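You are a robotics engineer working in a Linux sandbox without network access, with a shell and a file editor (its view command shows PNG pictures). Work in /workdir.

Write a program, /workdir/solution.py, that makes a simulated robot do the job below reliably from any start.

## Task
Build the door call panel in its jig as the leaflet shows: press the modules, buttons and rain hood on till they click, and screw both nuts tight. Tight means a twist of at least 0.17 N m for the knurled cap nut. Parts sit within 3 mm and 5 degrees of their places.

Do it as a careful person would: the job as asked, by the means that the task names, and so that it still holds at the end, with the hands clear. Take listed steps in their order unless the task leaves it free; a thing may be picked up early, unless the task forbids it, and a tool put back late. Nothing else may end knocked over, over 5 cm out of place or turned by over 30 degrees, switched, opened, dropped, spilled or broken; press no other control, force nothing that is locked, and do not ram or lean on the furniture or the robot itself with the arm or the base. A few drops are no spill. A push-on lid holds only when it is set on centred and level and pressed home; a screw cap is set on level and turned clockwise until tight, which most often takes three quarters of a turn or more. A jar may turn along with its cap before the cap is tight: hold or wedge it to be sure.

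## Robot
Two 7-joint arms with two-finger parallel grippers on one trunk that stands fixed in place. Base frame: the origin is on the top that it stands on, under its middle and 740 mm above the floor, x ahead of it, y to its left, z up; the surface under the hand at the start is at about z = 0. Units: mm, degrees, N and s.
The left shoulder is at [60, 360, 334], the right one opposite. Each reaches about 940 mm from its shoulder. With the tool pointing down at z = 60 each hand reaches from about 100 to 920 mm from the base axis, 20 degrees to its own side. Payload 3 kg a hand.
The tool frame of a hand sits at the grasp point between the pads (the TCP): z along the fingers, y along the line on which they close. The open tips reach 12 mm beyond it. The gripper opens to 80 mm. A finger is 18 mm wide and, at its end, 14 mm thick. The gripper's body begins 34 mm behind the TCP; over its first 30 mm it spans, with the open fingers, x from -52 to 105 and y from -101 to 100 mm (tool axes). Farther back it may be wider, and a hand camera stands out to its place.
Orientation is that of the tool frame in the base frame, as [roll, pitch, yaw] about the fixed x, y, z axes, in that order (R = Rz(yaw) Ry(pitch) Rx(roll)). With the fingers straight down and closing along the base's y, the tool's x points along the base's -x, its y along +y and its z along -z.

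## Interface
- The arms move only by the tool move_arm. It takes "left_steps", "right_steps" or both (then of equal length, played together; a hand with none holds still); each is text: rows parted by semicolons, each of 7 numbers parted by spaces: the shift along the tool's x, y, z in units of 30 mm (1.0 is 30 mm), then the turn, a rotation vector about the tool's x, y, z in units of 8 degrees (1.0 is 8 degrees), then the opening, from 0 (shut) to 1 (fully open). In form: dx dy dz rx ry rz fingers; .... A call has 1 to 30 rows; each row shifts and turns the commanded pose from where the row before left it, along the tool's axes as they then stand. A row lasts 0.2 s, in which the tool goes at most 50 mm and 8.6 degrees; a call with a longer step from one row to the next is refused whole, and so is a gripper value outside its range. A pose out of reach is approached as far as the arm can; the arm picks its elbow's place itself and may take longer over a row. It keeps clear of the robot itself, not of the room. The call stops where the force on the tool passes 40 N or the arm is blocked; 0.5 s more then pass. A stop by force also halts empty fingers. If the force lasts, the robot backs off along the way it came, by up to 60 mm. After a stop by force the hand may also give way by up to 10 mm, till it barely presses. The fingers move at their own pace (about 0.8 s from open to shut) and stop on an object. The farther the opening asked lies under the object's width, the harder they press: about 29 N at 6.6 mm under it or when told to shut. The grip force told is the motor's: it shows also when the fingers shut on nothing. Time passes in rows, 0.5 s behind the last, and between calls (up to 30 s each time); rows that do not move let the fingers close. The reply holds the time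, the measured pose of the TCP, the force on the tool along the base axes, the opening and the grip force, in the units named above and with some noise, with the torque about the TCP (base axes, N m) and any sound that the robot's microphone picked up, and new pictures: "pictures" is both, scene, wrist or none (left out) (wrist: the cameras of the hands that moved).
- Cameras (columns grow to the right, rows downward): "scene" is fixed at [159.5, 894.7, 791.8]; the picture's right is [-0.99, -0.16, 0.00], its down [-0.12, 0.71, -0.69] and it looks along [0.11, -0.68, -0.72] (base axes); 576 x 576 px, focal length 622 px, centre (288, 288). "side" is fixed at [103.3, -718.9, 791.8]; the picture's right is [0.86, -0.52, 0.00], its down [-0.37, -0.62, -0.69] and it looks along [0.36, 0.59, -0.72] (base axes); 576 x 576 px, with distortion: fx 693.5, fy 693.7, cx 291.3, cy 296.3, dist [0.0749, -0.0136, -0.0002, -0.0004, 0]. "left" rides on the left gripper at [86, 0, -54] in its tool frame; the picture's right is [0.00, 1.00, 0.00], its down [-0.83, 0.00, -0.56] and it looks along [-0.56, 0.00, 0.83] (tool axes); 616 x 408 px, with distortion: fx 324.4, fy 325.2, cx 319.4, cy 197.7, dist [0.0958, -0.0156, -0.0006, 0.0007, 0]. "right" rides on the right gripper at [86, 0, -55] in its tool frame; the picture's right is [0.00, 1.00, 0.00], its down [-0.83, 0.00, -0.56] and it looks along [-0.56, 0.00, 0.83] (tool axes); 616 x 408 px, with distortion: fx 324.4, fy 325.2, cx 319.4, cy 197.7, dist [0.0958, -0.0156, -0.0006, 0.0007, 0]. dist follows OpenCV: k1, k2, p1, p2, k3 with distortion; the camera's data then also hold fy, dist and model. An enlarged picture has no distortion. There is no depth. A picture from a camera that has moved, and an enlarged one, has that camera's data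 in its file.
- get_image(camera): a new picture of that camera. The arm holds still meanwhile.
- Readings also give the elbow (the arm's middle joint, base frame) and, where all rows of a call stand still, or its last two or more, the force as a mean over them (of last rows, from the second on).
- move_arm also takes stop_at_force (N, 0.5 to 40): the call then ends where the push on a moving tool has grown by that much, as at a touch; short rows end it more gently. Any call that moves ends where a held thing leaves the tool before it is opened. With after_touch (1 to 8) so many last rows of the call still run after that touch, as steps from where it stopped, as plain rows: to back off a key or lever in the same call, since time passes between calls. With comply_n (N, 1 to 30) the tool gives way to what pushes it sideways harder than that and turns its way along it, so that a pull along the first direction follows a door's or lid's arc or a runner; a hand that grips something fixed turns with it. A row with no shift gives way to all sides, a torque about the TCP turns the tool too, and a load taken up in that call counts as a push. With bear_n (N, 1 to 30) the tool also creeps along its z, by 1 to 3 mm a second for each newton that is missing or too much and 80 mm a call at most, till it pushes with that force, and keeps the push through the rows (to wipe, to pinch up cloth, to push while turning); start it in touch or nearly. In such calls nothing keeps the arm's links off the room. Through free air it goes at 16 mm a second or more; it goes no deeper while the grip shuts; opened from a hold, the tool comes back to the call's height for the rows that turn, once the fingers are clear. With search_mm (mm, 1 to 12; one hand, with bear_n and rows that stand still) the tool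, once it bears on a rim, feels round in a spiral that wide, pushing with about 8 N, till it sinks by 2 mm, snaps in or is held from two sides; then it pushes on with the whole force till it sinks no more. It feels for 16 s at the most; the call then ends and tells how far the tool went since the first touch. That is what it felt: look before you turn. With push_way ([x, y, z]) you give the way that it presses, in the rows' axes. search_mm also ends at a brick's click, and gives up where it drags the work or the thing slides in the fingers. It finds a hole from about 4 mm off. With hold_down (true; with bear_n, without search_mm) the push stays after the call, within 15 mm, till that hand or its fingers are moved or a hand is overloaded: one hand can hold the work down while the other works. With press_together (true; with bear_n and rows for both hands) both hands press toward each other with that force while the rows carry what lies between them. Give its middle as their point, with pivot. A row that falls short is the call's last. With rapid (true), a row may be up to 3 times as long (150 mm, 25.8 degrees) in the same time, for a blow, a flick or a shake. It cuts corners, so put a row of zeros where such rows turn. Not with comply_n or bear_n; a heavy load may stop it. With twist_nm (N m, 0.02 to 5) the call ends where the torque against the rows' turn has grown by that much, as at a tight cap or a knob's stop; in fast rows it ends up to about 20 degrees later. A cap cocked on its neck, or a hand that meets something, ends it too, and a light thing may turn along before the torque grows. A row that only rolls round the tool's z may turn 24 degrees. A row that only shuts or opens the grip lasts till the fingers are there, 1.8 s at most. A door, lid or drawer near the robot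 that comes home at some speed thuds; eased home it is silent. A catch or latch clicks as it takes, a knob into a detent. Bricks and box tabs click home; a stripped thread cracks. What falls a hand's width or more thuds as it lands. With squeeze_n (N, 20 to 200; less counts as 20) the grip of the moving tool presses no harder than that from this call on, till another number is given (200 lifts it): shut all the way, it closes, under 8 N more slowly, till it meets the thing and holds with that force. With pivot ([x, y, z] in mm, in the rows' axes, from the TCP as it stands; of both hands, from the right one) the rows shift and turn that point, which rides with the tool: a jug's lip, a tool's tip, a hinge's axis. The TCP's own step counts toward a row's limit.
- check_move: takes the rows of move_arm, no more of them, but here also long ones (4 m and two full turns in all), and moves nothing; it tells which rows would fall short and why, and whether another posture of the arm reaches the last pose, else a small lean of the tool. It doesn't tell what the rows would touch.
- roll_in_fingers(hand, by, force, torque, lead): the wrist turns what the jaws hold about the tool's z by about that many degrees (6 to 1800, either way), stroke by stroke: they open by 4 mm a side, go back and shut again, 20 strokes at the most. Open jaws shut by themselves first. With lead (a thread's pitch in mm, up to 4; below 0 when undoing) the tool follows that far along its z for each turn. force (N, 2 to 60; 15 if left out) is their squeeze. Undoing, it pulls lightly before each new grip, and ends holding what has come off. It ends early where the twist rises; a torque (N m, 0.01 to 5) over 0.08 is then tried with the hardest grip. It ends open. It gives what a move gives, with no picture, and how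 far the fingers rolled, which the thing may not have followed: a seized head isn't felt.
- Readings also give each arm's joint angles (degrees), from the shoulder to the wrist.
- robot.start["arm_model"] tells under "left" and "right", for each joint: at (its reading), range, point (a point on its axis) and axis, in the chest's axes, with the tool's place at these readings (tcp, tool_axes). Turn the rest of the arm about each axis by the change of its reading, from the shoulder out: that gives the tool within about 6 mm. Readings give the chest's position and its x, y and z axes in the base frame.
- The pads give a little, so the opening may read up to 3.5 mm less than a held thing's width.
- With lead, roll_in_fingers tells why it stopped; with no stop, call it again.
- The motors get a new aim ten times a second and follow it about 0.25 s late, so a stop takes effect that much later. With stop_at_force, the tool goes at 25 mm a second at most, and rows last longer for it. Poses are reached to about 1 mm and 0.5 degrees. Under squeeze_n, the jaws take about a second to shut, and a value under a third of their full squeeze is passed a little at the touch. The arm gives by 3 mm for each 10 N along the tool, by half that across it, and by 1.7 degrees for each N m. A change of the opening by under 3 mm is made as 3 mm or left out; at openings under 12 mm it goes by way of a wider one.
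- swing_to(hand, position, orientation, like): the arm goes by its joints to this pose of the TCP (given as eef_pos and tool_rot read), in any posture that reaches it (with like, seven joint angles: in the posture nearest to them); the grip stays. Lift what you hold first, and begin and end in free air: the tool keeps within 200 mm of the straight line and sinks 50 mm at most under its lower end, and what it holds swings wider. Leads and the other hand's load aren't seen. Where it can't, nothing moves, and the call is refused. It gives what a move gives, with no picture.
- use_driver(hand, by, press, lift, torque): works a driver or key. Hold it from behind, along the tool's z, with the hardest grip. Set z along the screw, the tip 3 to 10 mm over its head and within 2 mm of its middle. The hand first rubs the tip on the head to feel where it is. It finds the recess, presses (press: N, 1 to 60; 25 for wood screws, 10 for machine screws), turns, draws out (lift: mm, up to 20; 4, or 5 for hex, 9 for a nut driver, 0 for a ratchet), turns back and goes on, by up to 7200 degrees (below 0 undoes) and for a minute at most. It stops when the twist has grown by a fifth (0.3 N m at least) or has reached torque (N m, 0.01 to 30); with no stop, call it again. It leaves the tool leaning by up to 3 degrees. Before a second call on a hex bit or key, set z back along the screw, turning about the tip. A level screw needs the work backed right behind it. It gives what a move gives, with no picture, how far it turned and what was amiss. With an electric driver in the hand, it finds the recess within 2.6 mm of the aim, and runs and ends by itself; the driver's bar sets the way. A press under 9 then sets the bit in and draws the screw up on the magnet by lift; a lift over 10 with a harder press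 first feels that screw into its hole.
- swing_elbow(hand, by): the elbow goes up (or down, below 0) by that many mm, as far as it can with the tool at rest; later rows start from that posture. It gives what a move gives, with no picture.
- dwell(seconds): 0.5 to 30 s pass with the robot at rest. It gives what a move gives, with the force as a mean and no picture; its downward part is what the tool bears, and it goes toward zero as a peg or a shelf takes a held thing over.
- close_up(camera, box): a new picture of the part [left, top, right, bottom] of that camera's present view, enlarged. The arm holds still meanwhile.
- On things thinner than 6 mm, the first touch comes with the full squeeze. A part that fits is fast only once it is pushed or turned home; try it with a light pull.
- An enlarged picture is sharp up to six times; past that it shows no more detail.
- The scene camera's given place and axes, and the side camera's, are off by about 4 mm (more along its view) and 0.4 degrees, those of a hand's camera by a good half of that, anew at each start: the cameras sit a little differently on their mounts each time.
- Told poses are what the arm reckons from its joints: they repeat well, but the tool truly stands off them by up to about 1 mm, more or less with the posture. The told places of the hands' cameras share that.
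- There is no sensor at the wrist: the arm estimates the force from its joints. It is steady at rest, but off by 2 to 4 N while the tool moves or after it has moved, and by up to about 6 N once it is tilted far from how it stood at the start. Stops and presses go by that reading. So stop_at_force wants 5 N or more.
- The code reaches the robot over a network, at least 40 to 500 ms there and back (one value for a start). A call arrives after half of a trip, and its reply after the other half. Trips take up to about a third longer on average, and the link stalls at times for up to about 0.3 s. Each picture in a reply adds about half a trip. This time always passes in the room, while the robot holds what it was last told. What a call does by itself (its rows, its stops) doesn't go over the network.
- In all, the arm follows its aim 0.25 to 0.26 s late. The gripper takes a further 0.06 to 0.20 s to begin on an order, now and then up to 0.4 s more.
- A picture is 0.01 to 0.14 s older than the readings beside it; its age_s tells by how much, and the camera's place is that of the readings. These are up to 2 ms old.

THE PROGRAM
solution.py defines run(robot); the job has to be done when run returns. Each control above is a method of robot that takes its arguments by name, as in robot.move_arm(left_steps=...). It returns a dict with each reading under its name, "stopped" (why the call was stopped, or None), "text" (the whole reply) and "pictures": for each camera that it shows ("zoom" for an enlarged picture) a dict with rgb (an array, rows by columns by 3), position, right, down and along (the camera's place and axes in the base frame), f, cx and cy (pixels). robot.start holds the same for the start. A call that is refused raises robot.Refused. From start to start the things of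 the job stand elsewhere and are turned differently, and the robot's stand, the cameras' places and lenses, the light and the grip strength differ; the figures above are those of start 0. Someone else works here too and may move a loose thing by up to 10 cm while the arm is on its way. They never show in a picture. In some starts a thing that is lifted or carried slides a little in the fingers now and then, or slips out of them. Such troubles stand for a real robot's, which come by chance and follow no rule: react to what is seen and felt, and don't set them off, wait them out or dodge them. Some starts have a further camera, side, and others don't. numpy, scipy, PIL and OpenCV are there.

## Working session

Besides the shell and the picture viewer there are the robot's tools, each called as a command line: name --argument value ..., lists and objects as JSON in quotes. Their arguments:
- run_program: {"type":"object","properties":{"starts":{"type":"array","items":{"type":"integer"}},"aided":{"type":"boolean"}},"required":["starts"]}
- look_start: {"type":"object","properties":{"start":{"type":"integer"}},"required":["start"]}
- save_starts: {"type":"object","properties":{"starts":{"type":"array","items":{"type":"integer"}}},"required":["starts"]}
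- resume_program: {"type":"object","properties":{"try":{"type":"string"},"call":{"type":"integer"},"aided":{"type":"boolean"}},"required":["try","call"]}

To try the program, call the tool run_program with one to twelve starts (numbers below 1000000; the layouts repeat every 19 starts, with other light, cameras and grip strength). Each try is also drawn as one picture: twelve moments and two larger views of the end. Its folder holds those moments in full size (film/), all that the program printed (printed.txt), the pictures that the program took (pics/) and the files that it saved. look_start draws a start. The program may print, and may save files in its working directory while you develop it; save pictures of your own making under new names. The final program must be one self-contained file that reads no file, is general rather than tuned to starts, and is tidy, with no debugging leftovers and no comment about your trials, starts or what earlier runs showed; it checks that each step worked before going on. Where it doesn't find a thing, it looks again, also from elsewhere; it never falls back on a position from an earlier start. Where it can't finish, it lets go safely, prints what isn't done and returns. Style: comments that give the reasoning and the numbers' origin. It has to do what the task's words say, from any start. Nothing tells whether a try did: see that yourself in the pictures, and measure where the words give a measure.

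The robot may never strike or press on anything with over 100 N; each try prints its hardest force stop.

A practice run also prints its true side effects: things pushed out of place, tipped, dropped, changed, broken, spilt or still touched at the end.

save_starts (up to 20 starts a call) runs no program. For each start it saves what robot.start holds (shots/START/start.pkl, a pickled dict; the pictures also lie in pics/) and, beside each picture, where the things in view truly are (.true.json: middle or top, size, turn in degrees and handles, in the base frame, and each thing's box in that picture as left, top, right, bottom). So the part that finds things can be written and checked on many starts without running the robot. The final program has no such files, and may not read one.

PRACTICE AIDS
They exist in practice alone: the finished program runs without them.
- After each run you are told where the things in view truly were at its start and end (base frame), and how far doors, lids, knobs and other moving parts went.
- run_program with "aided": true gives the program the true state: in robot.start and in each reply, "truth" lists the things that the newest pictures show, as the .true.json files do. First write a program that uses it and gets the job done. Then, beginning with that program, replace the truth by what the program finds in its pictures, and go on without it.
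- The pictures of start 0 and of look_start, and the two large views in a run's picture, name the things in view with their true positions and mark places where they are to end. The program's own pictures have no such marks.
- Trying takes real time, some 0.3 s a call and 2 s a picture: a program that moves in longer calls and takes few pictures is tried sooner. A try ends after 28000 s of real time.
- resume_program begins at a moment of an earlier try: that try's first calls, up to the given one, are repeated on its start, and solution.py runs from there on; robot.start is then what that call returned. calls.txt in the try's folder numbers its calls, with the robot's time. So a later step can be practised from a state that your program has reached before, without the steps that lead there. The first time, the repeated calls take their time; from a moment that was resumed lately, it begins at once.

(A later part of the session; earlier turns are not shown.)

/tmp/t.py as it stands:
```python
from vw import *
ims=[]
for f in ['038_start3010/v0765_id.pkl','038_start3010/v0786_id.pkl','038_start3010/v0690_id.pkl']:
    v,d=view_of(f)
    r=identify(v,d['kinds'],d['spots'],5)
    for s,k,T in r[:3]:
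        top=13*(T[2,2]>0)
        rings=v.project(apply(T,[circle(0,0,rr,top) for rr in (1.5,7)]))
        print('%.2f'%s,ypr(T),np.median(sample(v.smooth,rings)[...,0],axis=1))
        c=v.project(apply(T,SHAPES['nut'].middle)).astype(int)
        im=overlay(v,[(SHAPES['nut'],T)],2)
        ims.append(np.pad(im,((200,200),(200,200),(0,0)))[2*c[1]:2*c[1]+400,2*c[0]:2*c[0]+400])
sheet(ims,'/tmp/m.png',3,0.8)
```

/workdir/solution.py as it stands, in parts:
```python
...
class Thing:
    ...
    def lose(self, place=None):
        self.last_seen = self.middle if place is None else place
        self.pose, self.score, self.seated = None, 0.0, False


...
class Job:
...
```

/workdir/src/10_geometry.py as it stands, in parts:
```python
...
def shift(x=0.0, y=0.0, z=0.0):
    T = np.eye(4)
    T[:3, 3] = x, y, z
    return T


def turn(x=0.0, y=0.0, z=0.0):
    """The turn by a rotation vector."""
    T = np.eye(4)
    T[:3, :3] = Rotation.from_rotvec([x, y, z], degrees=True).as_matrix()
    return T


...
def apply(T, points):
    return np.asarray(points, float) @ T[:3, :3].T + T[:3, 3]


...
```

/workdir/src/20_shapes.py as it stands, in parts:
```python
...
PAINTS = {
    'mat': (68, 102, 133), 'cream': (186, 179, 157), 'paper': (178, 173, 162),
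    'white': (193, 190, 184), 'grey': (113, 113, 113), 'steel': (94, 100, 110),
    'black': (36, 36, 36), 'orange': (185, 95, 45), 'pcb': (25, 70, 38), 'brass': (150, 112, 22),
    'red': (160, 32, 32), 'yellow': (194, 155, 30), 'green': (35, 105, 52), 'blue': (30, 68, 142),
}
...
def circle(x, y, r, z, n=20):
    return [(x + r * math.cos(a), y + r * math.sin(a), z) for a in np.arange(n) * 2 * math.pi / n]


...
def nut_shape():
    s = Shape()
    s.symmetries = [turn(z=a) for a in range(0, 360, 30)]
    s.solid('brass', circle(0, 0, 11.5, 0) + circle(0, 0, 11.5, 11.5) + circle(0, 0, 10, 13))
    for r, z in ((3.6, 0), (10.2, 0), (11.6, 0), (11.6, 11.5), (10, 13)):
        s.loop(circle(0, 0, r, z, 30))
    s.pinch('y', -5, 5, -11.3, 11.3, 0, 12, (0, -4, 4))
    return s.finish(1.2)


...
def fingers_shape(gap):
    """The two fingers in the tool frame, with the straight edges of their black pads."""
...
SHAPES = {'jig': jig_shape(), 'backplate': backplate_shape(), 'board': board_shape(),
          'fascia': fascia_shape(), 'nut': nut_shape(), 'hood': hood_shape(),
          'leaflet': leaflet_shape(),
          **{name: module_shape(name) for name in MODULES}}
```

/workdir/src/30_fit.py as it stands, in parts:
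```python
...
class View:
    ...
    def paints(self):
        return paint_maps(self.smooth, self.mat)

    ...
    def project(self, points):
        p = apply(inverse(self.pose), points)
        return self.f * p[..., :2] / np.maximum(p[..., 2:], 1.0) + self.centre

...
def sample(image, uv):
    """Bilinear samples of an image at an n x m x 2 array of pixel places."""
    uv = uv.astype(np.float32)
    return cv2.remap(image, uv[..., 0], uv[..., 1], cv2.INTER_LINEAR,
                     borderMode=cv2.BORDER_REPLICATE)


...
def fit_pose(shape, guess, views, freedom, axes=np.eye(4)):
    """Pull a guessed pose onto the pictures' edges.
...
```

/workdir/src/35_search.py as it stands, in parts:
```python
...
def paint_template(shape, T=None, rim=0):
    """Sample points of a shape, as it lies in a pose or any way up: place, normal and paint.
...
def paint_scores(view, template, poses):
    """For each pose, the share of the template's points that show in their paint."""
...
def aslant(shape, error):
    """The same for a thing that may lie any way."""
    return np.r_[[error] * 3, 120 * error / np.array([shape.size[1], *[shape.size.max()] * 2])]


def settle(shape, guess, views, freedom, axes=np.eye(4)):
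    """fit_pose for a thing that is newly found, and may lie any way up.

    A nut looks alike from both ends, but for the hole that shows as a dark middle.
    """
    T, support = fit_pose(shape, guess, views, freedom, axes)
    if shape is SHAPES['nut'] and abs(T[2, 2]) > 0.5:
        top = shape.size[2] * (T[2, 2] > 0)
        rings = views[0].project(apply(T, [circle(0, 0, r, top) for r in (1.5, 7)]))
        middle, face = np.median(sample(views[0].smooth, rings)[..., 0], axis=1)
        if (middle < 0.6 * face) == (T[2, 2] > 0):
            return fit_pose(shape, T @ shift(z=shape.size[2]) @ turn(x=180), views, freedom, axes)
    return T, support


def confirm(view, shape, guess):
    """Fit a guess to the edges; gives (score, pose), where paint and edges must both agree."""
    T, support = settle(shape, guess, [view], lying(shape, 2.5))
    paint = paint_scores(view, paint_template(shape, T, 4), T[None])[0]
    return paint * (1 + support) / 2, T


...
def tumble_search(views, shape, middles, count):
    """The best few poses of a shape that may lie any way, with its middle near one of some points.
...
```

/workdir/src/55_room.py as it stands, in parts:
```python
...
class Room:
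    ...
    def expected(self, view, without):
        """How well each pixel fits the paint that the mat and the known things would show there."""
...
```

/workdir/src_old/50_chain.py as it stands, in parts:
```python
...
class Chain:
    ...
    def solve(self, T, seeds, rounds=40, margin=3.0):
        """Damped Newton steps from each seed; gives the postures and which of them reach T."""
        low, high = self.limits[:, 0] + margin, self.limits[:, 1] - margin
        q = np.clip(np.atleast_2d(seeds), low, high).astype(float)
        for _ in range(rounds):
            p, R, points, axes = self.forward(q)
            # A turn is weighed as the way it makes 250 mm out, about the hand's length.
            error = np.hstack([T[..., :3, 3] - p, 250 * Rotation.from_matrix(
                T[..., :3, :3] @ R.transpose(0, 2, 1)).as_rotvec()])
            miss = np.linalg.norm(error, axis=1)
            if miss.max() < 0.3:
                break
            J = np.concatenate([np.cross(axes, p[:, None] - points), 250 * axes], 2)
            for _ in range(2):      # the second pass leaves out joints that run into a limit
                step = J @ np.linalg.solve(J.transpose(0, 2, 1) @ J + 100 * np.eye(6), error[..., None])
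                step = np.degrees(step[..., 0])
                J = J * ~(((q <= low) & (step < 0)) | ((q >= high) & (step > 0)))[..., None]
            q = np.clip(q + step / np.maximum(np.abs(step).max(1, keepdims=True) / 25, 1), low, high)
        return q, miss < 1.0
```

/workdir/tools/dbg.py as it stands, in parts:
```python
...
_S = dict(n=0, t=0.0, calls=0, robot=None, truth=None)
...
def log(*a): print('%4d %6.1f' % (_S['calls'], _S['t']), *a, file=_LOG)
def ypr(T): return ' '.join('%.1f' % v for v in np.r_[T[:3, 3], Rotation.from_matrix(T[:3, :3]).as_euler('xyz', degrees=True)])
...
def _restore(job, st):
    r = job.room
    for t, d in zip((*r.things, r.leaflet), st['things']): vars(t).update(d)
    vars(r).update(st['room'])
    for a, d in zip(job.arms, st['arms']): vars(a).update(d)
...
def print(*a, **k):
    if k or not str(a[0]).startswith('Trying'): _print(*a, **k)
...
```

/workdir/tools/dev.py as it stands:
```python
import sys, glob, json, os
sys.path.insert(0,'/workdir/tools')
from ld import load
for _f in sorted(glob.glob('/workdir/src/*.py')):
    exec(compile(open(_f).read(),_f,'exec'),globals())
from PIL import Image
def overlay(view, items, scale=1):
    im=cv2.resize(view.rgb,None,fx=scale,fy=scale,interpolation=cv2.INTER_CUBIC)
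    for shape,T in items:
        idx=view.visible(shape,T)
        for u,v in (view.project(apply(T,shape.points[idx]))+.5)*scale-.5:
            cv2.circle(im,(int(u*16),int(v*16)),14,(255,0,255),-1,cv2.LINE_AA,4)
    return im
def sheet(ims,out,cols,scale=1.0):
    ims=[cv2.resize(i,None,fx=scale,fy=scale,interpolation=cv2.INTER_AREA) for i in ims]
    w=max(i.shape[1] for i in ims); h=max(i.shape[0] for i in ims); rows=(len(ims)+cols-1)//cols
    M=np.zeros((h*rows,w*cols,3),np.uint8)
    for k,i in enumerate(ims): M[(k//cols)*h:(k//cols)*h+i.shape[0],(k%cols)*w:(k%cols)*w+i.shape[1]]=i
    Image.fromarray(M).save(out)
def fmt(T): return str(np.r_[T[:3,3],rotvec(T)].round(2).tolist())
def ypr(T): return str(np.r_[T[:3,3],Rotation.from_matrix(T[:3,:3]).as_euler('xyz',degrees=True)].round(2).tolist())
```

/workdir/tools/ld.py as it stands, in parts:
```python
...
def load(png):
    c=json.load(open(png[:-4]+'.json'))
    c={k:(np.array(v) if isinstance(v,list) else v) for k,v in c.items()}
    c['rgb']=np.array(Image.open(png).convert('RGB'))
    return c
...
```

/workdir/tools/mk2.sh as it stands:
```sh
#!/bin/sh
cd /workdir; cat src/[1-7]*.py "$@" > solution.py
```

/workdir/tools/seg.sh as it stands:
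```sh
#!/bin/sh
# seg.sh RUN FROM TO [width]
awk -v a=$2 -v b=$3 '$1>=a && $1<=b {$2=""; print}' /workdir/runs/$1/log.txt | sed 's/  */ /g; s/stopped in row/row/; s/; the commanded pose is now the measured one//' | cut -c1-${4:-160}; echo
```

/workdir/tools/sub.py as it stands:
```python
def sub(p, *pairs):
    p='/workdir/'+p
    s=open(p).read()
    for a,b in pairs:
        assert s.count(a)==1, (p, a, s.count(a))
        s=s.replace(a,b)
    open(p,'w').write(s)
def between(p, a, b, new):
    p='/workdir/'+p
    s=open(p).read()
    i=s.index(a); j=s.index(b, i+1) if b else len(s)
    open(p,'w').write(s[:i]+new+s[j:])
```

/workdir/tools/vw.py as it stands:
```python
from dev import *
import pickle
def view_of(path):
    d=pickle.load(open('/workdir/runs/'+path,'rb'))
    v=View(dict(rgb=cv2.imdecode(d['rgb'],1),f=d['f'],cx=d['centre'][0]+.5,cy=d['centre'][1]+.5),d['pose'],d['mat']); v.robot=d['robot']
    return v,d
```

View /tmp/m.png

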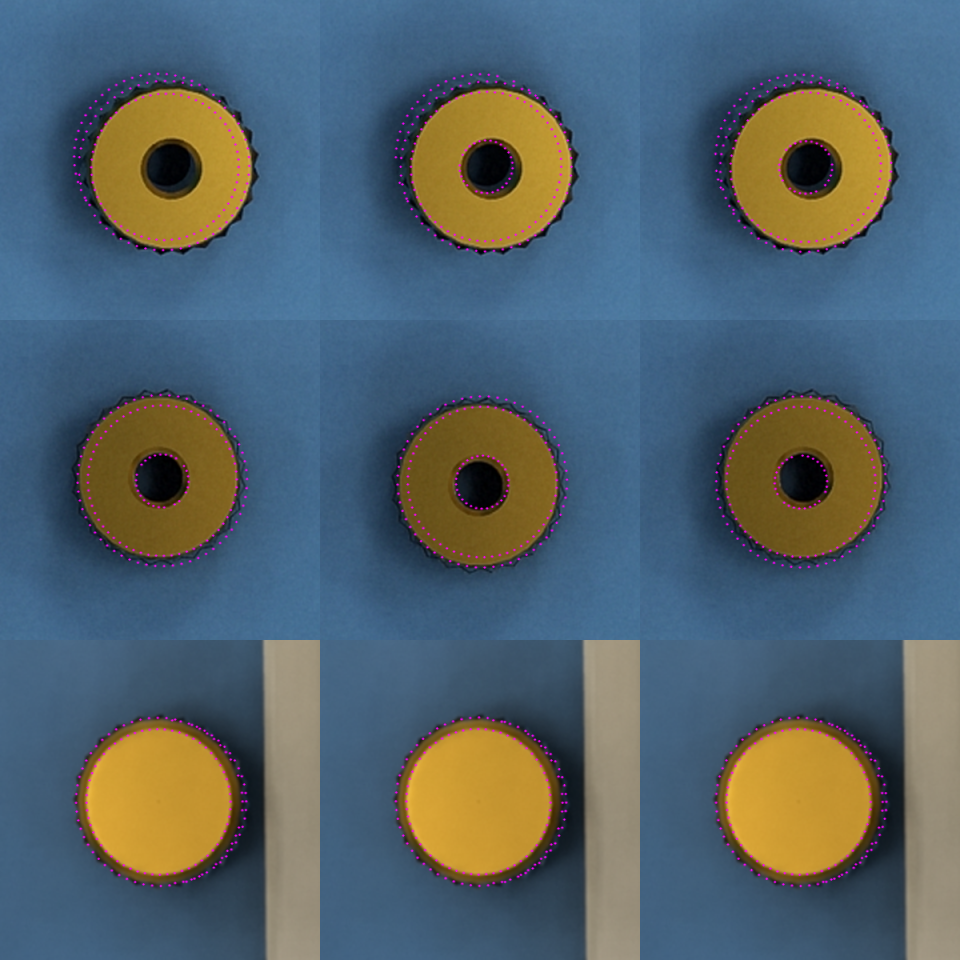

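```bash
cd /workdir/tools && cat > /tmp/e.py <<'EOF'
from sub import *
between('src/35_search.py','''    T, support = fit_pose(shape, guess, views, freedom, axes)
    if shape is SHAPES['nut']''','def confirm(','''    for _ in range(2):
        T, support = fit_pose(shape, guess, views, freedom, axes)
        if shape is not SHAPES['nut'] or abs(T[2, 2]) < 0.5:
            return T, support
        upright = T[2, 2] > 0
        rings = apply(T, [circle(0, 0, r, shape.size[2] * upright) for r in (1.5, 7)])
        middle, face = np.median(sample(views[0].smooth, views[0].project(rings))[..., 0], axis=1)
        if upright == (middle > 0.6 * face):
            return T, support
        guess = T @ shift(z=shape.size[2]) @ turn(x=180)
    return T, 0.0


''')
sub('src/20_shapes.py',("((3.6, 0), (10.2, 0), (11.6, 0),","((4.1, 0), (10.9, 0), (11.6, 0),"))
EOF
python3 - < /tmp/e.py; OMP_NUM_THREADS=1 python3 - < /tmp/t.py; cd ..; grep -n "REFUSED\|PLAN" runs/038_start3010/log.txt | tail -12 | cut -c1-150; ls runs/038_start3010/state* | tail -8; grep -c REFUSED runs/038_start30*/log.txt
```

```text
0.70 [401.12, 33.45, 13.01, 180.0, 0.0, -67.05] [  1.2204063 171.58472  ]
0.69 [401.11, 33.47, 12.99, -180.0, 0.0, -45.11] [  1.2216737 170.35687  ]
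0.69 [401.14, 33.45, 13.07, -180.0, -0.0, -72.89] [  1.1828903 170.26703  ]
0.82 [400.7, 33.55, 13.04, 180.0, 0.0, -0.85] [  2.7309163 113.1427   ]
0.82 [400.7, 33.56, 13.05, 180.0, 0.0, -1.06] [  2.7645786 113.14705  ]
0.81 [400.7, 33.56, 13.05, -180.0, -0.0, 178.94] [  2.7645786 113.14705  ]
0.57 [199.53, 129.71, -0.09, 0.0, 0.0, -21.87] [200.3688  202.25142]
0.57 [199.53, 129.71, -0.07, 0.0, -0.0, -21.71] [200.37045 202.24683]
0.56 [199.56, 129.69, -0.06, -0.0, -0.0, 45.0] [200.4852 202.4234]
203: 708 1201.4 PLAN nut cpu 104
206: 712 1206.0 PLAN nut cpu 134 right cost 9.3 w 23 lean 0/0 G 0.0 -0.0 18.0 180.0 0.0 120.0 -> seat
213: 765 1319.7 PLAN nut cpu 166 right cost 8.5 w 23 lean 0/0 G 0.0 -0.0 18.0 180.0 0.0 -60.0 -> seat
218: 786 1377.5 PLAN nut cpu 203 right cost 8.5 w 23 lean 0/0 G 0.0 -0.0 18.0 180.0 0.0 -60.0 -> seat
223: 806 1431.9 PLAN nut cpu 239 right cost 8.5 w 23 lean 0/0 G -0.0 0.0 18.0 180.0 0.0 0.0 -> seat
228: 825 1486.5 PLAN nut cpu 273 right cost 8.5 w 23 lean 0/0 G -0.0 0.0 18.0 180.0 0.0 180.0 -> seat
233: 845 1545.0 PLAN nut cpu 309 right cost 8.5 w 23 lean 0/0 G -0.0 -0.0 18.0 -180.0 0.0 -120.0 -> seat
238: 865 1601.3 PLAN nut cpu 345 right cost 8.5 w 23 lean 0/0 G 0.0 -0.0 18.0 180.0 0.0 -60.0 -> seat
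243: 886 1657.3 PLAN nut cpu 381 right cost 8.5 w 23 lean 0/0 G -0.0 0.0 18.0 180.0 0.0 0.0 -> seat
248: 906 1713.6 PLAN nut cpu 413 right cost 8.0 w 23 lean 0/0 G -0.0 -0.0 18.0 -180.0 0.0 -120.0 -> seat
253: 926 1769.0 PLAN nut cpu 454 right cost 8.5 w 23 lean 0/0 G 0.0 -0.0 18.0 180.0 -0.0 150.0 -> seat
258: 946 1824.7 PLAN nut cpu 493 right cost 8.5 w 23 lean 0/0 G -0.0 0.0 18.0 180.0 0.0 180.0 -> seat
runs/038_start3010/state_0806.pkl
runs/038_start3010/state_0825.pkl
runs/038_start3010/state_0845.pkl
runs/038_start3010/state_0865.pkl
runs/038_start3010/state_0886.pkl
runs/038_start3010/state_0906.pkl
runs/038_start3010/state_0926.pkl
runs/038_start3010/state_0946.pkl
runs/038_start3003/log.txt:0
runs/038_start3006/log.txt:54
runs/038_start3008/log.txt:0
runs/038_start3010/log.txt:0
runs/038_start3011/log.txt:5
runs/038_start3013/log.txt:0
runs/038_start3014/log.txt:0
runs/038_start3015/log.txt:0
runs/038_start3016/log.txt:1
runs/038_start3018/log.txt:3
runs/038_start3019/log.txt:1
runs/038_start3020/log.txt:6
```

```bash
cd /workdir/tools && cat > res.py <<'EOF'
"""res.py RUN:CALL[:lose] ...: build solution.py to go on from the states saved at those calls (chosen by the robot's time)."""
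import sys, base64, subprocess, re, pickle
table = {}
for arg in sys.argv[1:]:
    run, call, *more = arg.split(':'); call = int(call)
    lines = [l.split() for l in open('/workdir/runs/%s/log.txt' % run)]
    t = next(float(l[1]) for l in lines if int(l[0]) == call and l[2] == 'PLAN')
    refused = sum(1 for l in lines if int(l[0]) <= call and l[2] == 'REFUSED')
    st = pickle.load(open('/workdir/runs/%s/state_%04d.pkl' % (run, call), 'rb'))
    table[t] = call, base64.b64encode(pickle.dumps(st)).decode(), more
    rows = [l for l in open('/workdir/runs/%s/calls.txt' % run) if re.match(r'\s*(%d|%d)\b' % (call - refused, call - refused + 1), l)]
    print(run, 'time', t, 'resume at', call - refused, [r[:50] for r in rows])
open('/tmp/res_tail.py', 'w').write('''
_TABLE = %r
def _explore(self):
    t = min(_TABLE, key=lambda t: abs(t - self.arms[0].reply['time']))
    _S['calls'], b, more = _TABLE[t]
    _restore(self, pickle.loads(base64.b64decode(b)))
    part = next(p for p in self.parts if not p.fitted)
    if 'lose' in more: part.lose()
    if 'one' in more:
        fit = Job.fit
        def once(job, p, move):
            fit(job, p, move)
            if p is part: raise Done
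        Job.fit = once
class Done(Exception): pass
Job.explore = _explore
_run2 = run
def run(robot):
    try: _run2(robot)
    except Done: log('END (one)')
''' % table)
subprocess.run(['/workdir/tools/mk2.sh', 'tools/dbg.py', '/tmp/res_tail.py'])
EOF
cd ..; grep -h "PLAN\|TROUBLE" runs/038_start3013/log.txt | head -8 | cut -c1-150; echo; grep -h "PLAN\|TROUBLE" runs/038_start3015/log.txt | tail -8 | cut -c1-150; echo;  grep -h "PLAN\|TROUBLE" runs/038_start3006/log.txt | awk '$1>=950' | head -6 | cut -c1-150; echo; grep -h "PLAN\|TROUBLE" runs/038_start3019/log.txt | awk '$1>=860' | head -6 | cut -c1-150; echo; grep -h "PLAN\|TROUBLE" runs/037_start2008/log.txt | awk '$1>=440' | head -6 | cut -c1-150; head -3 runs/038_start3013/calls.txt | cut -c1-100; ls runs/038_start3013/ | head -30
```

```text
  63   92.2 PLAN backplate cpu 14 right cost 0.9 w 48 lean 0/0 G -0.0 0.0 16.0 180.0 0.0 0.0 -> seat
  79  113.3 TROUBLE the backplate slipped out of the fingers
 141  205.3 PLAN backplate cpu 18
 141  205.3 TROUBLE no way is found to move the backplate
 157  236.1 PLAN backplate cpu 19
 157  236.1 TROUBLE no way is found to move the backplate
 168  249.4 PLAN backplate cpu 21
 168  249.4 TROUBLE no way is found to move the backplate

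1296 2102.3 TROUBLE no way is found to move the hood
1296 2102.3 PLAN hood cpu 279
1296 2102.3 TROUBLE no way is found to move the hood
1296 2102.3 PLAN hood cpu 279
1296 2102.3 TROUBLE no way is found to move the hood
1296 2102.3 PLAN hood cpu 279
1296 2102.3 TROUBLE no way is found to move the hood
1296 2102.3 TROUBLE the hood could not be fitted

 980 1745.4 PLAN nut cpu 134 left cost 8.1 w 23 lean -15/-15 G 2.7 -1.6 17.8 180.0 15.0 -30.0 -> seat
1017 1831.6 TROUBLE the left arm has no clear way
1017 1831.6 PLAN nut cpu 157 left cost 8.4 w 23 lean -15/-15 G 1.6 -2.7 17.8 180.0 15.0 -60.0 -> seat
1033 1872.2 TROUBLE the left arm has no clear way
1033 1872.2 PLAN nut cpu 183 left cost 9.0 w 23 lean -15/-15 G 2.7 -1.6 17.8 180.0 15.0 -30.0 -> seat
1045 1911.8 TROUBLE the left arm has no clear way

 890 1456.2 PLAN nut cpu 99
 890 1456.2 TROUBLE no way is found to move the nut
 899 1471.7 PLAN nut cpu 105
 899 1471.7 TROUBLE no way is found to move the nut
 905 1482.6 PLAN nut cpu 111
 905 1482.6 TROUBLE no way is found to move the nut

 453  670.4 TROUBLE the red slipped out of the fingers
 476  707.7 PLAN red cpu 70
 476  707.7 TROUBLE no way is found to move the red
 530  787.7 PLAN red cpu 74
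 530  787.7 TROUBLE no way is found to move the red
 551  823.8 PLAN red cpu 75
1 1.8 s move_arm
2 4.1 s move_arm
3 6.6 s swing_to
calls.txt
film
film.png
log.txt
mounts.txt
o0012_fit_mount_panel.jpg
o0032_fit_mount_panel.jpg
o0039_chart_mat_leaflet.jpg
o0039_id_backplate.jpg
o0039_id_board.jpg
o0039_id_fascia.jpg
o0039_id_jig.jpg
o0045_id_hood.jpg
o0047_id_yellow.jpg
o0049_id_reader.jpg
o0051_id_blue.jpg
o0053_id_nut.jpg
o0055_id_speaker.jpg
o0057_id_red.jpg
o0059_id_nut.jpg
o0061_id_green.jpg
o0063_id_camera.jpg
o0069_view_seat_panel.jpg
o0073_reach_backplate.jpg
o0102_id_backplate.jpg
o0106_id_backplate.jpg
o0137_chart_mat_leaflet.jpg
o0137_id_backplate.jpg
o0141_id_backplate.jpg
o0157_id_backplate.jpg
```

```bash
cd /workdir && python3 tools/res.py 038_start3013:141:lose:one 038_start3010:765:lose:one 038_start3015:1296:one 038_start3006:980:one 038_start3019:890:one 037_start2008:476:lose:one
```

```text
038_start3013 time 205.3 resume at 141 ['141 205.5 s close_up\n', '142 208.7 s swing_to\n']
038_start3010 time 1319.7 resume at 765 ['765 1319.9 s close_up\n', '766 1351.5 s move_arm\n']
038_start3015 time 2102.3 resume at 1296 ['1296 2102.4 s close_up\n', '1297 2105.3 s swing_to\n']
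038_start3006 time 1745.4 resume at 980 ['980 1745.7 s close_up\n', '981 1770.2 s move_arm\n']
038_start3019 time 1456.2 resume at 889 ['889 1456.3 s close_up\n', '890 1464.1 s swing_to\n']
037_start2008 time 707.7 resume at 476 ['476 707.8 s close_up\n', '477 711.3 s swing_to\n']
```

resume_program --try "038_start3013" --call 141 --aided true

```text
start 3013: the program ran to its end; ended at 2831 s after 1724 calls; force stops 0; side effects: none; picture: runs/040_start3013/film.png
truly, at the start (base frame, mm): panel backplate middle [354.0, 289.0, 21.0], turned -81.0 degrees; long bus board middle [347.0, 644.0, 9.0], turned 122.0 degrees; panel fascia middle [458.0, 318.0, 10.0], turned -86.0 degrees; camera module middle [119.0, -60.0, 13.0], turned 154.0 degrees; speaker module middle [220.0, -208.0, 13.0], turned 130.0 degrees; red flat button middle [544.0, -138.0, 9.0], turned 0.0 degrees; yellow flat button middle [378.0, -25.0, 9.0], turned 23.0 degrees; green flat button middle [173.0, 6.0, 9.0], turned -91.0 degrees; blue flat button middle [383.0, 41.0, 9.0], turned -20.0 degrees; reader module middle [462.0, -12.0, 13.0], turned 5.0 degrees; knurled cap nut middle [316.0, 94.0, 7.0], turned 108.0 degrees; knurled cap nut middle [477.0, -212.0, 7.0], turned -102.0 degrees; rain hood middle [322.0, -179.0, 17.0], turned -154.0 degrees; leaflet middle [645.0, 235.0, 133.0], turned -94.0 degrees; sealed screw tub middle [696.0, -250.0, 32.0], turned -86.0 degrees; wire reel middle [686.0, -360.0, 24.0], turned -83.0 degrees
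truly, at the end (base frame, mm): panel backplate middle [256.0, 250.0, 31.0], turned -90.0 degrees; long bus board middle [347.0, 644.0, 9.0], turned 122.0 degrees; panel fascia middle [458.0, 318.0, 10.0], turned -86.0 degrees; camera module middle [119.0, -60.0, 13.0], turned 154.0 degrees; speaker module middle [220.0, -208.0, 13.0], turned 130.0 degrees; red flat button middle [544.0, -138.0, 9.0], turned 0.0 degrees; yellow flat button middle [378.0, -25.0, 9.0], turned 23.0 degrees; green flat button middle [173.0, 6.0, 9.0], turned -91.0 degrees; blue flat button middle [383.0, 41.0, 9.0], turned -20.0 degrees; reader module middle [462.0, -12.0, 13.0], turned 5.0 degrees; knurled cap nut middle [316.0, 94.0, 7.0], turned 108.0 degrees; knurled cap nut middle [477.0, -212.0, 7.0], turned -102.0 degrees; rain hood middle [322.0, -179.0, 17.0], turned -154.0 degrees; leaflet middle [645.0, 235.0, 133.0], turned -94.0 degrees
```

resume_program --try "038_start3010" --call 765 --aided true

```text
start 3010: the simulator could not run this start; take another
```

resume_program --try "037_start2008" --call 476 --aided true

```text
start 2008: the program ran to its end; ended at 1068 s after 269 calls; force stops 0; side effects: none; picture: runs/042_start2008/film.png
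truly, at the start (base frame, mm): panel backplate middle [309.0, 254.0, 21.0], turned -90.0 degrees; long bus board middle [252.0, 504.0, 9.0], turned -172.0 degrees; panel fascia middle [393.0, 213.0, 10.0], turned -87.0 degrees; camera module middle [271.0, -162.0, 13.0], turned -72.0 degrees; speaker module middle [286.0, -98.0, 13.0], turned -179.0 degrees; red flat button middle [322.0, -229.0, 9.0], turned -152.0 degrees; yellow flat button middle [489.0, -200.0, 9.0], turned 63.0 degrees; green flat button middle [242.0, -36.0, 9.0], turned 94.0 degrees; blue flat button middle [307.0, 14.0, 9.0], turned -26.0 degrees; reader module middle [439.0, -278.0, 13.0], turned 25.0 degrees; knurled cap nut middle [218.0, -174.0, 7.0], turned -149.0 degrees; knurled cap nut middle [524.0, -66.0, 7.0], turned -148.0 degrees; rain hood middle [369.0, -143.0, 17.0], turned -88.0 degrees; leaflet middle [605.0, 205.0, 133.0], turned -91.0 degrees; sealed screw tub middle [646.0, -300.0, 32.0], turned -86.0 degrees; wire reel middle [636.0, -410.0, 24.0], turned -83.0 degrees
truly, at the end (base frame, mm): panel backplate middle [205.0, 199.0, 31.0], turned -90.0 degrees; long bus board middle [205.0, 199.0, 29.0], turned -90.0 degrees; panel fascia middle [393.0, 213.0, 10.0], turned -87.0 degrees; camera module middle [205.0, 297.0, 35.0], turned -90.0 degrees; speaker module middle [205.0, 259.0, 35.0], turned 90.0 degrees; red flat button middle [468.0, 124.0, 13.0], turned 148.0 degrees; yellow flat button middle [489.0, -200.0, 9.0], turned 63.0 degrees; green flat button middle [242.0, -36.0, 9.0], turned 94.0 degrees; blue flat button middle [307.0, 14.0, 9.0], turned -26.0 degrees; reader module middle [439.0, -278.0, 13.0], turned 25.0 degrees; knurled cap nut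 middle [218.0, -174.0, 7.0], turned -149.0 degrees; knurled cap nut middle [524.0, -66.0, 7.0], turned -148.0 degrees; rain hood middle [369.0, -143.0, 17.0], turned -88.0 degrees
Giving up: the red is not found.
Not done: red, yellow, green, blue, reader, fascia, nut, nut, hood.
```

```bash
cd /workdir; ls runs | tail -5; grep -v "fit view\|    " runs/040_start3013/log.txt | awk '{$2="";print}' | cut -c1-170 | head -50; echo; grep -c . runs/040_start3013/log.txt; tail -3 runs/040_start3013/printed.txt
```

```text
038_start3020
039_start17
040_start3013
041_start3010
042_start2008
157  identify 126 0.37 backplate 279.3 215.7 -0.1 0.1 -0.1 92.4
160  identify 139 0.36 backplate 298.2 273.2 -0.1 -0.0 0.0 -74.6
178  inspect backplate 0.47 guess 265.8 253.4 45.4 -91.0 6.3 -92.8 now 254.7 259.4 34.4 -89.8 2.4 -89.2 [[277.0, 262.0, 39.0], -88.0, 0]
208  fit chart_mat leaflet sup 0.68 by [0.85 -1.24 1.07 0.29 -0.16 -0.13] 645.8 233.8 1.1 0.1 0.3 -94.1
208  identify 125 0.40 backplate 681.7 801.6 -0.1 0.1 -0.0 76.7
208  identify 30 0.29 backplate 279.3 343.8 0.3 0.1 -0.0 -90.5
208  identify 193 0.31 backplate 696.4 -236.6 -0.2 0.0 -0.0 61.3
208  identify 35 0.36 backplate 284.8 157.7 -0.6 0.1 -0.0 -87.7
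212  identify 35 0.39 backplate 283.3 177.2 0.9 0.2 0.1 -87.8
216  identify 197 0.32 backplate 695.8 -235.4 0.1 0.0 0.0 -120.1
231  identify 40 0.46 backplate 282.6 263.6 2.8 -0.0 -0.0 -85.5
236  identify 654 0.38 backplate 688.3 796.2 -0.4 0.1 -0.0 72.2
263  fit chart_mat leaflet sup 0.94 by [-0.93 -0.97 5.14 -0.15 -0.04 -0.53] 644.1 234.0 5.1 0.0 -0.1 -94.5
263  identify 97 0.32 backplate 680.1 679.9 -0.2 0.1 0.0 -159.0
263  identify 156 0.37 backplate 465.4 318.9 0.8 0.3 0.0 -86.4
263  identify 107 0.25 backplate 758.7 -310.4 0.9 0.2 0.0 -90.4
263  identify 202 0.31 backplate 758.2 -285.1 0.9 -0.2 0.0 90.0
265  identify 200 0.31 backplate 758.0 -283.4 1.0 -0.2 0.0 90.0
269  identify 108 0.26 backplate 673.6 -297.6 0.2 -0.0 0.0 -148.6
284  identify 511 0.43 backplate 457.9 318.0 1.7 0.1 0.0 -86.3
288  identify 147 0.32 backplate 675.3 693.4 0.1 -0.0 0.0 -172.7
309  inspect backplate 0.46 guess 263.6 258.6 37.3 -83.8 5.3 -92.3 now 254.7 259.4 34.4 -89.8 2.4 -89.2 [[277.0, 262.0, 39.0], -88.0, 0]
309  PLAN backplate cpu 17
309  TROUBLE no way is found to move the backplate
312  identify 81 0.37 backplate 294.1 274.2 -0.5 -0.0 0.0 -79.2
315  identify 88 0.27 backplate 304.4 272.9 -0.3 -0.0 0.0 -71.7
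335  inspect backplate 0.45 guess 263.3 259.9 35.5 -85.1 2.9 -92.3 now 271.2 261.7 20.0 -53.4 1.8 -90.3 [[277.0, 262.0, 39.0], -88.0, 0]
344  inspect backplate 0.52 guess 273.5 250.6 58.2 80.0 -3.7 -89.6 now 276.3 259.3 48.9 72.8 -0.7 -88.5 [[277.0, 262.0, 39.0], -88.0, 0]
374  fit chart_mat leaflet sup 0.76 by [-1.33 -0.20 5.04 -0.04 -0.12 -0.37] 643.7 234.8 5.0 0.1 -0.0 -94.4
374  identify 132 0.37 backplate 694.5 811.7 0.2 0.1 0.0 63.8
374  identify 25 0.36 backplate 295.7 266.0 0.0 -0.0 0.0 -75.4
374  identify 193 0.30 backplate 690.2 -232.9 -0.4 0.1 -0.0 -120.2
374  identify 37 0.35 backplate 289.2 151.2 0.2 0.0 -0.0 -83.1
378  identify 37 0.38 backplate 284.9 161.0 -0.2 0.0 -0.0 -85.8
382  identify 193 0.32 backplate 701.4 -233.3 0.1 0.0 -0.0 -126.9
397  identify 136 0.41 backplate 281.5 255.8 1.0 -0.1 -0.0 -91.7
402  identify 154 0.40 backplate 677.7 802.8 -0.6 0.1 -0.0 79.1
429  fit chart_mat leaflet sup 0.91 by [-1.04 -1.34 5.67 -0.20 0.00 -0.50] 644.0 233.7 5.7 0.0 -0.2 -94.5
429  identify 97 0.31 backplate 679.3 684.2 0.0 -0.0 -0.0 -161.5
429  identify 114 0.36 backplate 465.7 318.8 0.8 0.3 0.0 -86.4
429  identify 107 0.26 backplate 686.7 -304.4 -0.2 0.0 -0.0 -142.9
429  identify 204 0.32 backplate 758.4 -285.2 0.9 -0.2 0.0 90.0
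431  identify 203 0.32 backplate 744.1 -353.0 0.0 0.0 -0.0 120.1
435  identify 105 0.26 backplate 689.0 -304.1 0.3 0.0 0.1 -143.2
450  identify 107 0.44 backplate 457.7 318.0 1.5 0.1 -0.0 -86.3
454  identify 108 0.31 backplate 671.9 683.0 0.1 -0.0 -0.0 -160.2
475  inspect backplate 0.43 guess 266.7 259.4 30.6 -84.2 1.2 -94.4 now 276.3 259.3 48.9 72.8 -0.7 -88.5 [[277.0, 262.0, 39.0], -88.0, 0]
475  PLAN backplate cpu 36
475  TROUBLE no way is found to move the backplate
495  inspect backplate 0.46 guess 262.7 259.5 33.5 -85.8 3.1 -92.4 now 254.3 260.5 33.4 -88.7 6.1 -88.6 [[277.0, 262.0, 39.0], -88.0, 0]

284
```

```bash
cd /workdir && tools/seg.sh 042_start2008 0 9999 190 | head -60
```

```text
476 PLAN speaker cpu 1
476 TROUBLE no way is found to move the speaker
500 identify 49 0.87 green 467.6 124.5 25.0 180.0 0.0 -32.0 | 0.87 blue
502 identify 49 0.73 green 242.6 -47.9 9.2 31.3 90.0 124.9 | 0.41 hood
506 identify 268 0.38 fascia 415.1 205.3 0.4 -0.0 0.1 83.3
508 identify 49 0.38 nut 214.7 -16.6 11.5 168.9 90.0 106.1 | 0.31 green
561 inspect red 0.39 guess 235.6 252.1 49.5 178.2 -25.9 159.3
571 inspect red 0.31 guess 248.0 242.7 79.5 -172.6 -30.7 155.6
600 fit chart_mat leaflet sup 0.81 by [-3.11 0.33 1.99 -0.09 0.04 -1.00] 606.9 205.3 2.0 -0.0 -0.1 -91.0
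600 identify 289 0.47 fascia 385.8 331.0 -0.8 -0.0 -0.2 94.5
600 identify 227 0.91 fascia 393.4 213.3 -0.2 -0.0 0.1 -86.5
600 identify 218 0.34 fascia 610.9 -392.7 0.9 -0.0 0.3 -179.3
600 identify 233 0.86 fascia 393.8 213.1 0.1 0.0 0.1 -86.6
606 identify 49 0.80 green 243.5 -49.5 9.1 31.0 90.0 124.8 | 0.46 hood
612 identify 49 0.79 green 243.4 -49.5 9.2 -2.1 90.0 91.8 | 0.49 blue
614 identify 168 0.40 hood 619.3 -416.6 0.0 0.0 0.0 65.4 | 0.40 nut
616 identify 100 0.43 speaker 629.4 -308.6 -0.1 0.0 -0.0 -35.5 | 0.39 hood
633 identify 49 0.75 green 242.2 -48.0 9.2 -176.6 90.0 -82.7 | 0.41 nut
640 identify 49 0.34 reader -64.2 416.9 0.0 -0.0 -0.0 30.7 | 0.33 nut
667 fit chart_mat leaflet sup 0.95 by [0.81 0.24 1.87 -0.02 -0.09 0.90] 605.8 205.2 1.9 0.1 -0.0 -91.1
671 identify 49 0.53 nut 218.6 -173.8 0.1 -0.0 0.0 -11.2 | 0.38 hood
673 identify 49 0.78 green 243.2 -49.2 9.2 24.3 90.0 118.0 | 0.39 hood
675 identify 110 0.39 speaker 629.0 -291.2 0.0 0.0 -0.0 29.4 | 0.38 hood
681 identify 225 0.42 hood 622.2 -421.4 0.1 -0.0 -0.0 86.3 | 0.38 nut
683 identify 49 0.43 speaker 632.0 -308.2 -0.0 0.0 0.0 86.8 | 0.41 hood
685 identify 49 0.71 nut 218.5 -174.2 0.1 -0.0 -0.0 -16.4 | 0.39 yellow
702 identify 49 0.74 green 242.3 -47.9 9.2 25.0 90.0 118.8 | 0.37 nut
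704 identify 63 0.36 nut -23.4 72.5 11.5 0.4 90.0 -82.4 | 0.35 hood
706 identify 49 0.33 nut -53.6 -260.6 11.5 179.2 90.0 -56.8 | 0.28 blue
712 identify 126 0.56 hood 623.9 664.6 0.1 0.0 0.0 -3.0 | 0.50 speaker
714 identify 49 0.35 nut -59.5 106.2 11.5 177.3 90.0 -58.8 | 0.32 green
735 inspect red 0.39 guess 221.3 249.9 36.7 164.6 2.9 -170.3
735 TROUBLE the red is not found
743 END cpu 28
```

```bash
cd /workdir && grep "PLAN\|TROUBLE\|inspect\|CHECK\|fit reach" runs/040_start3013/log.txt | awk '{$2="";print}' | cut -c1-170 | tail -22; ls runs/040_start3013/v*round0* | head -5; cd tools; cat > /tmp/t.py <<'EOF'
from vw import *
ims=[view_of('040_start3013/'+os.path.basename(f))[0].rgb for f in sorted(glob.glob('/workdir/runs/040_start3013/v*round*'))[:6]]
sheet(ims,'/tmp/m.png',3,0.7)
EOF
python3 - < /tmp/t.py
```

```text
1049  inspect backplate 0.47 guess 267.5 265.9 25.3 -85.3 -0.6 -94.8 now 278.5 270.8 0.2 0.1 0.0 -87.2 [[278.0, 266.0, 39.0], -88.0, 0]
1059  inspect backplate 0.50 guess 274.5 262.3 61.4 78.8 -0.3 -89.9 now 278.5 270.8 0.2 0.1 0.0 -87.2 [[278.0, 266.0, 39.0], -88.0, 0]
1190  inspect backplate 0.47 guess 266.9 263.0 33.7 -82.4 3.3 -94.1 now 278.5 270.8 0.2 0.1 0.0 -87.2 [[278.0, 266.0, 39.0], -88.0, 0]
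1190  PLAN backplate cpu 109 right cost 5.1 w 48 lean 0/0 G -0.0 0.0 24.0 180.0 0.0 0.0 -> seat
1214  fit reach backplate sup 0.55 by [2.12 2.24 0.81 0.01 0.02 -1.07] 280.6 273.0 1.0 0.0 0.0 -88.2
1223  TROUBLE the backplate does not show in the fingers as it should
1231  TROUBLE something lies in the way on the table
1278  inspect backplate 0.49 guess 261.4 268.2 34.0 -92.4 2.8 -89.9 now 281.5 275.8 1.0 0.1 0.0 -87.1 [[280.0, 271.0, 39.0], -88.0, 0]
1410  inspect backplate 0.49 guess 262.0 268.3 36.3 -90.6 5.0 -90.5 now 281.5 275.8 1.0 0.1 0.0 -87.1 [[280.0, 271.0, 39.0], -88.0, 0]
1410  PLAN backplate cpu 125 right cost 5.4 w 48 lean 0/0 G -0.0 0.0 24.0 180.0 0.0 180.0 -> seat
1435  fit reach backplate sup 0.52 by [1.87 -0.95 0.38 0.00 0.00 -0.65] 283.4 274.8 1.4 0.1 0.0 -87.7
1475  TROUBLE the backplate does not go onto its seat
1484  TROUBLE something lies in the way on the table
1531  inspect backplate 0.47 guess 266.4 270.9 35.9 -88.7 4.3 -90.9 now 285.2 277.6 0.7 0.1 0.0 -87.5 [[283.0, 273.0, 39.0], -88.0, 0]
1662  inspect backplate 0.56 guess 306.5 272.1 33.6 99.8 -1.2 -85.0 now 301.5 274.2 36.9 109.9 -0.0 -87.9 [[283.0, 273.0, 39.0], -88.0, 0]
1662  PLAN backplate cpu 141
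1662  TROUBLE no way is found to move the backplate
1688  inspect backplate 0.49 guess 264.6 269.9 29.6 -89.5 3.0 -90.5 now 261.0 269.7 26.0 -88.8 2.6 -88.6 [[283.0, 273.0, 39.0], -88.0, 0]
1817  inspect backplate 0.49 guess 306.5 269.9 34.9 100.6 0.9 -85.0 now 283.2 274.0 3.8 -0.1 -0.1 -87.4 [[283.0, 273.0, 39.0], -88.0, 0]
1817  PLAN backplate cpu 158 right cost 7.7 w 48 lean 0/0 G -0.0 0.0 24.0 180.0 0.0 180.0 -> seat
1842  fit reach backplate sup 0.51 by [1.41 -2.34 0.25 0.12 -0.02 -0.03] 284.6 271.6 4.1 -0.1 0.1 -87.4
1863  CHECK backplate miss 0.8 [0.05 -0.10 -0.33 -0.17 -0.08 0.18] [256.0, 250.0, 31.0] -90.0 0
runs/040_start3013/v0169_round0.pkl
runs/040_start3013/v0178_round0.pkl
runs/040_start3013/v0299_round0.pkl
runs/040_start3013/v0309_round0.pkl
runs/040_start3013/v0325_round0.pkl
```

View /tmp/m.png

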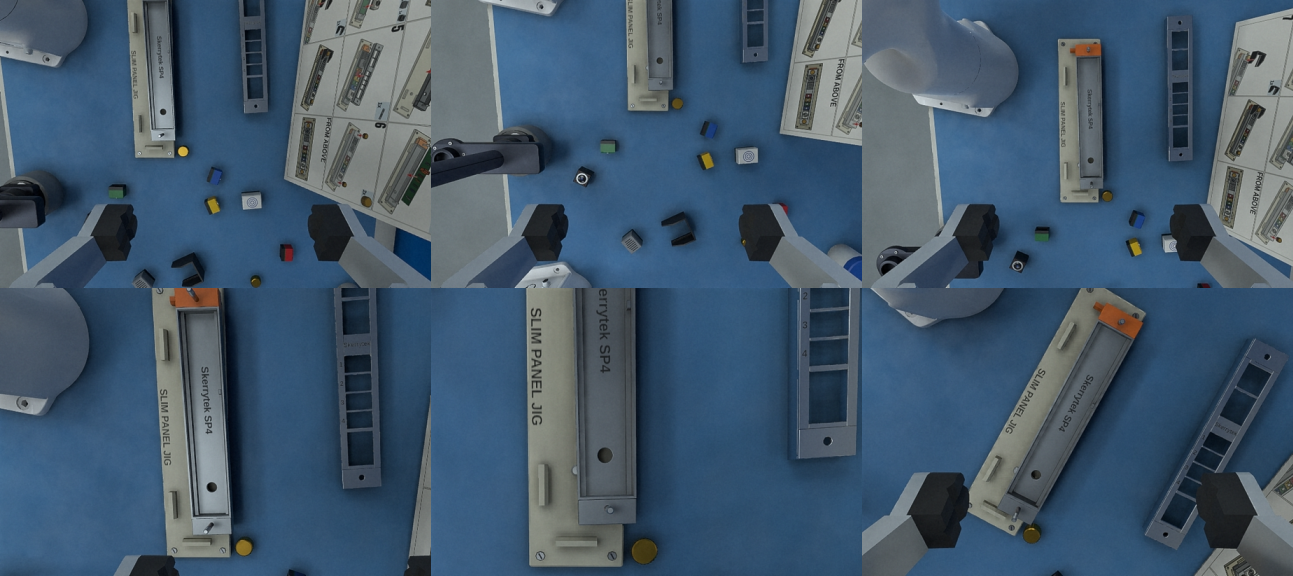

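```bash
cd /workdir/tools; cat > /tmp/t.py <<'EOF'
from vw import *
import time
def views(run,call):
    out=[]
    for f in sorted(glob.glob('/workdir/runs/%s/v%04d_round*'%(run,call))):
        v,d=view_of(run+'/'+os.path.basename(f))
        v.blockers=[(fingers_shape(80),d['tool'])]
        class T_: pass
        room=Room([]); room.known=lambda w,d=d:[(SHAPES[k],T) for k,T in d['known']]
        v.raw=v.paints
        v.paints=v.paints*(1-0.6*room.expected(v,None)[...,None]); out.append(v)
    return out,d
vs,d=views('040_start3013',178)
sh=SHAPES['backplate']
true=shift(277,262,18)@turn(z=-88)
true,sup=fit_pose(sh,true,vs,aslant(sh,2),true); print(ypr(true),sup,[paint_scores(v,paint_template(sh),true[None]).round(2) for v in vs])
t=time.time()
G=tumble_search(vs,sh,np.array([[265,255,40.]]),12); print(time.time()-t)
for g in G: 
    T,s=fit_pose(sh,g,vs,aslant(sh,2),g)
    print(ypr(g),[paint_scores(v,paint_template(sh),g[None]).round(2) for v in vs],'%.2f'%s)
i=list(PAINTS).index('grey')
sheet([v.rgb for v in vs]+[np.dstack([(v.paints[...,i]*255).astype(np.uint8)]*3) for v in vs],'/tmp/m.png',3,0.7)
EOF
OMP_NUM_THREADS=1 python3 - < /tmp/t.py; cat ../src/25_colour.py
```

```text
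[276.57, 261.83, 17.99, 1.07, 0.37, -88.5] 0.6427315965351421 [array([0.51], dtype=float32), array([0.53], dtype=float32), array([0.78], dtype=float32)]
0.9122211933135986
[259.44, 259.94, 28.13, -89.28, 2.13, -89.41] [array([0.53], dtype=float32), array([0.6], dtype=float32), array([0.86], dtype=float32)] 0.41
[303.11, 261.25, 39.46, 96.7, 0.1, -88.92] [array([0.41], dtype=float32), array([0.66], dtype=float32), array([0.85], dtype=float32)] 0.51
[300.65, 261.85, 33.68, 93.82, 1.38, -87.63] [array([0.43], dtype=float32), array([0.63], dtype=float32), array([0.86], dtype=float32)] 0.52
[300.62, 259.56, 43.37, 97.71, 0.17, -86.86] [array([0.4], dtype=float32), array([0.64], dtype=float32), array([0.87], dtype=float32)] 0.31
[299.87, 246.1, 51.77, 97.92, 0.95, -85.72] [array([0.38], dtype=float32), array([0.68], dtype=float32), array([0.84], dtype=float32)] 0.53
[277.48, 259.4, 39.74, 101.84, 2.8, -92.26] [array([0.45], dtype=float32), array([0.63], dtype=float32), array([0.81], dtype=float32)] 0.31
[300.5, 245.82, 42.77, 100.14, -4.77, -85.92] [array([0.43], dtype=float32), array([0.66], dtype=float32), array([0.81], dtype=float32)] 0.40
[301.77, 246.79, 42.54, 100.36, 1.06, -85.42] [array([0.4], dtype=float32), array([0.67], dtype=float32), array([0.82], dtype=float32)] 0.46
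[299.88, 262.53, 25.92, 91.89, -0.8, -87.49] [array([0.42], dtype=float32), array([0.62], dtype=float32), array([0.86], dtype=float32)] 0.47
[301.39, 246.47, 48.38, 100.28, -3.04, -86.08] [array([0.42], dtype=float32), array([0.69], dtype=float32), array([0.78], dtype=float32)] 0.49
[300.78, 263.21, 34.4, 93.46, -1.23, -86.78] [array([0.43], dtype=float32), array([0.59], dtype=float32), array([0.86], dtype=float32)] 0.47
[261.0, 266.46, 28.09, -93.14, 0.77, -92.26] [array([0.57], dtype=float32), array([0.59], dtype=float32), array([0.72], dtype=float32)] 0.27


# ---------------------------------------------------------------------------------------------
# Colours
# ---------------------------------------------------------------------------------------------

LEVEL = 4      # grey levels per cell of the colour table


def colour_table():
    """Per colour cell and paint: 1 if no paint explains the colour better, down to 0.

    Each paint is drawn many times as a picture may show it: shaded, under glare, and tinted.
    """
    rng, n, cells = np.random.default_rng(0), 60000, 256 // LEVEL
    densities = []
    for name, colour in PAINTS.items():
        side = rng.random(n) < 0.4
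        shade = np.where(side, rng.uniform(0.3, 1.1, n), rng.normal(1, 0.12, n))
        glare, tint = rng.exponential(35, n), rng.normal(1, 0.025, (n, 3))
        if name == 'mat':       # dull and level
            glare /= 3
        else:                   # side faces catch the mat's blue
            tint += np.outer(side * rng.random(n) * (1.1 - shade), [-0.3, 0, 0.3])
        if name == 'brass':     # a metal mirrors the lamp in its own colour
            shade, glare = np.exp(rng.uniform(-1.6, 2, n)), glare / 2
        white = rng.uniform(210, 255, (n, 1))     # where the camera clips, after balancing
        rgb = np.minimum(np.hypot(np.outer(shade, colour), glare[:, None]), white) * tint
        counts = np.histogramdd(rgb.clip(0, 255), cells, [(0, 256)] * 3)[0]
        densities.append(ndimage.gaussian_filter(counts / n, 3 / LEVEL))
    densities = np.stack(densities, -1).astype(np.float32)
    return np.sqrt(densities / (densities.max(-1, keepdims=True) + 2e-5))


COLOUR_TABLE = colour_table()


def mat_colour(rgb):
    """The usual colour of the mat in a picture; the wall is of a much deeper blue."""
    pixels = cv2.blur(rgb, (5, 5)).reshape(-1, 3)
    redness = pixels[:, 0] / (pixels[:, 2] + 1.0)
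    return np.median(pixels[(redness > 0.25) & (redness < 0.74)], axis=0)


def paint_maps(rgb, mat):
    """Rows x columns x paints: how well each pixel fits each paint."""
    balanced = rgb * (PAINTS['mat'] / mat)
    return COLOUR_TABLE[tuple((balanced.clip(0, 255) // LEVEL).astype(int).transpose(2, 0, 1))]
```

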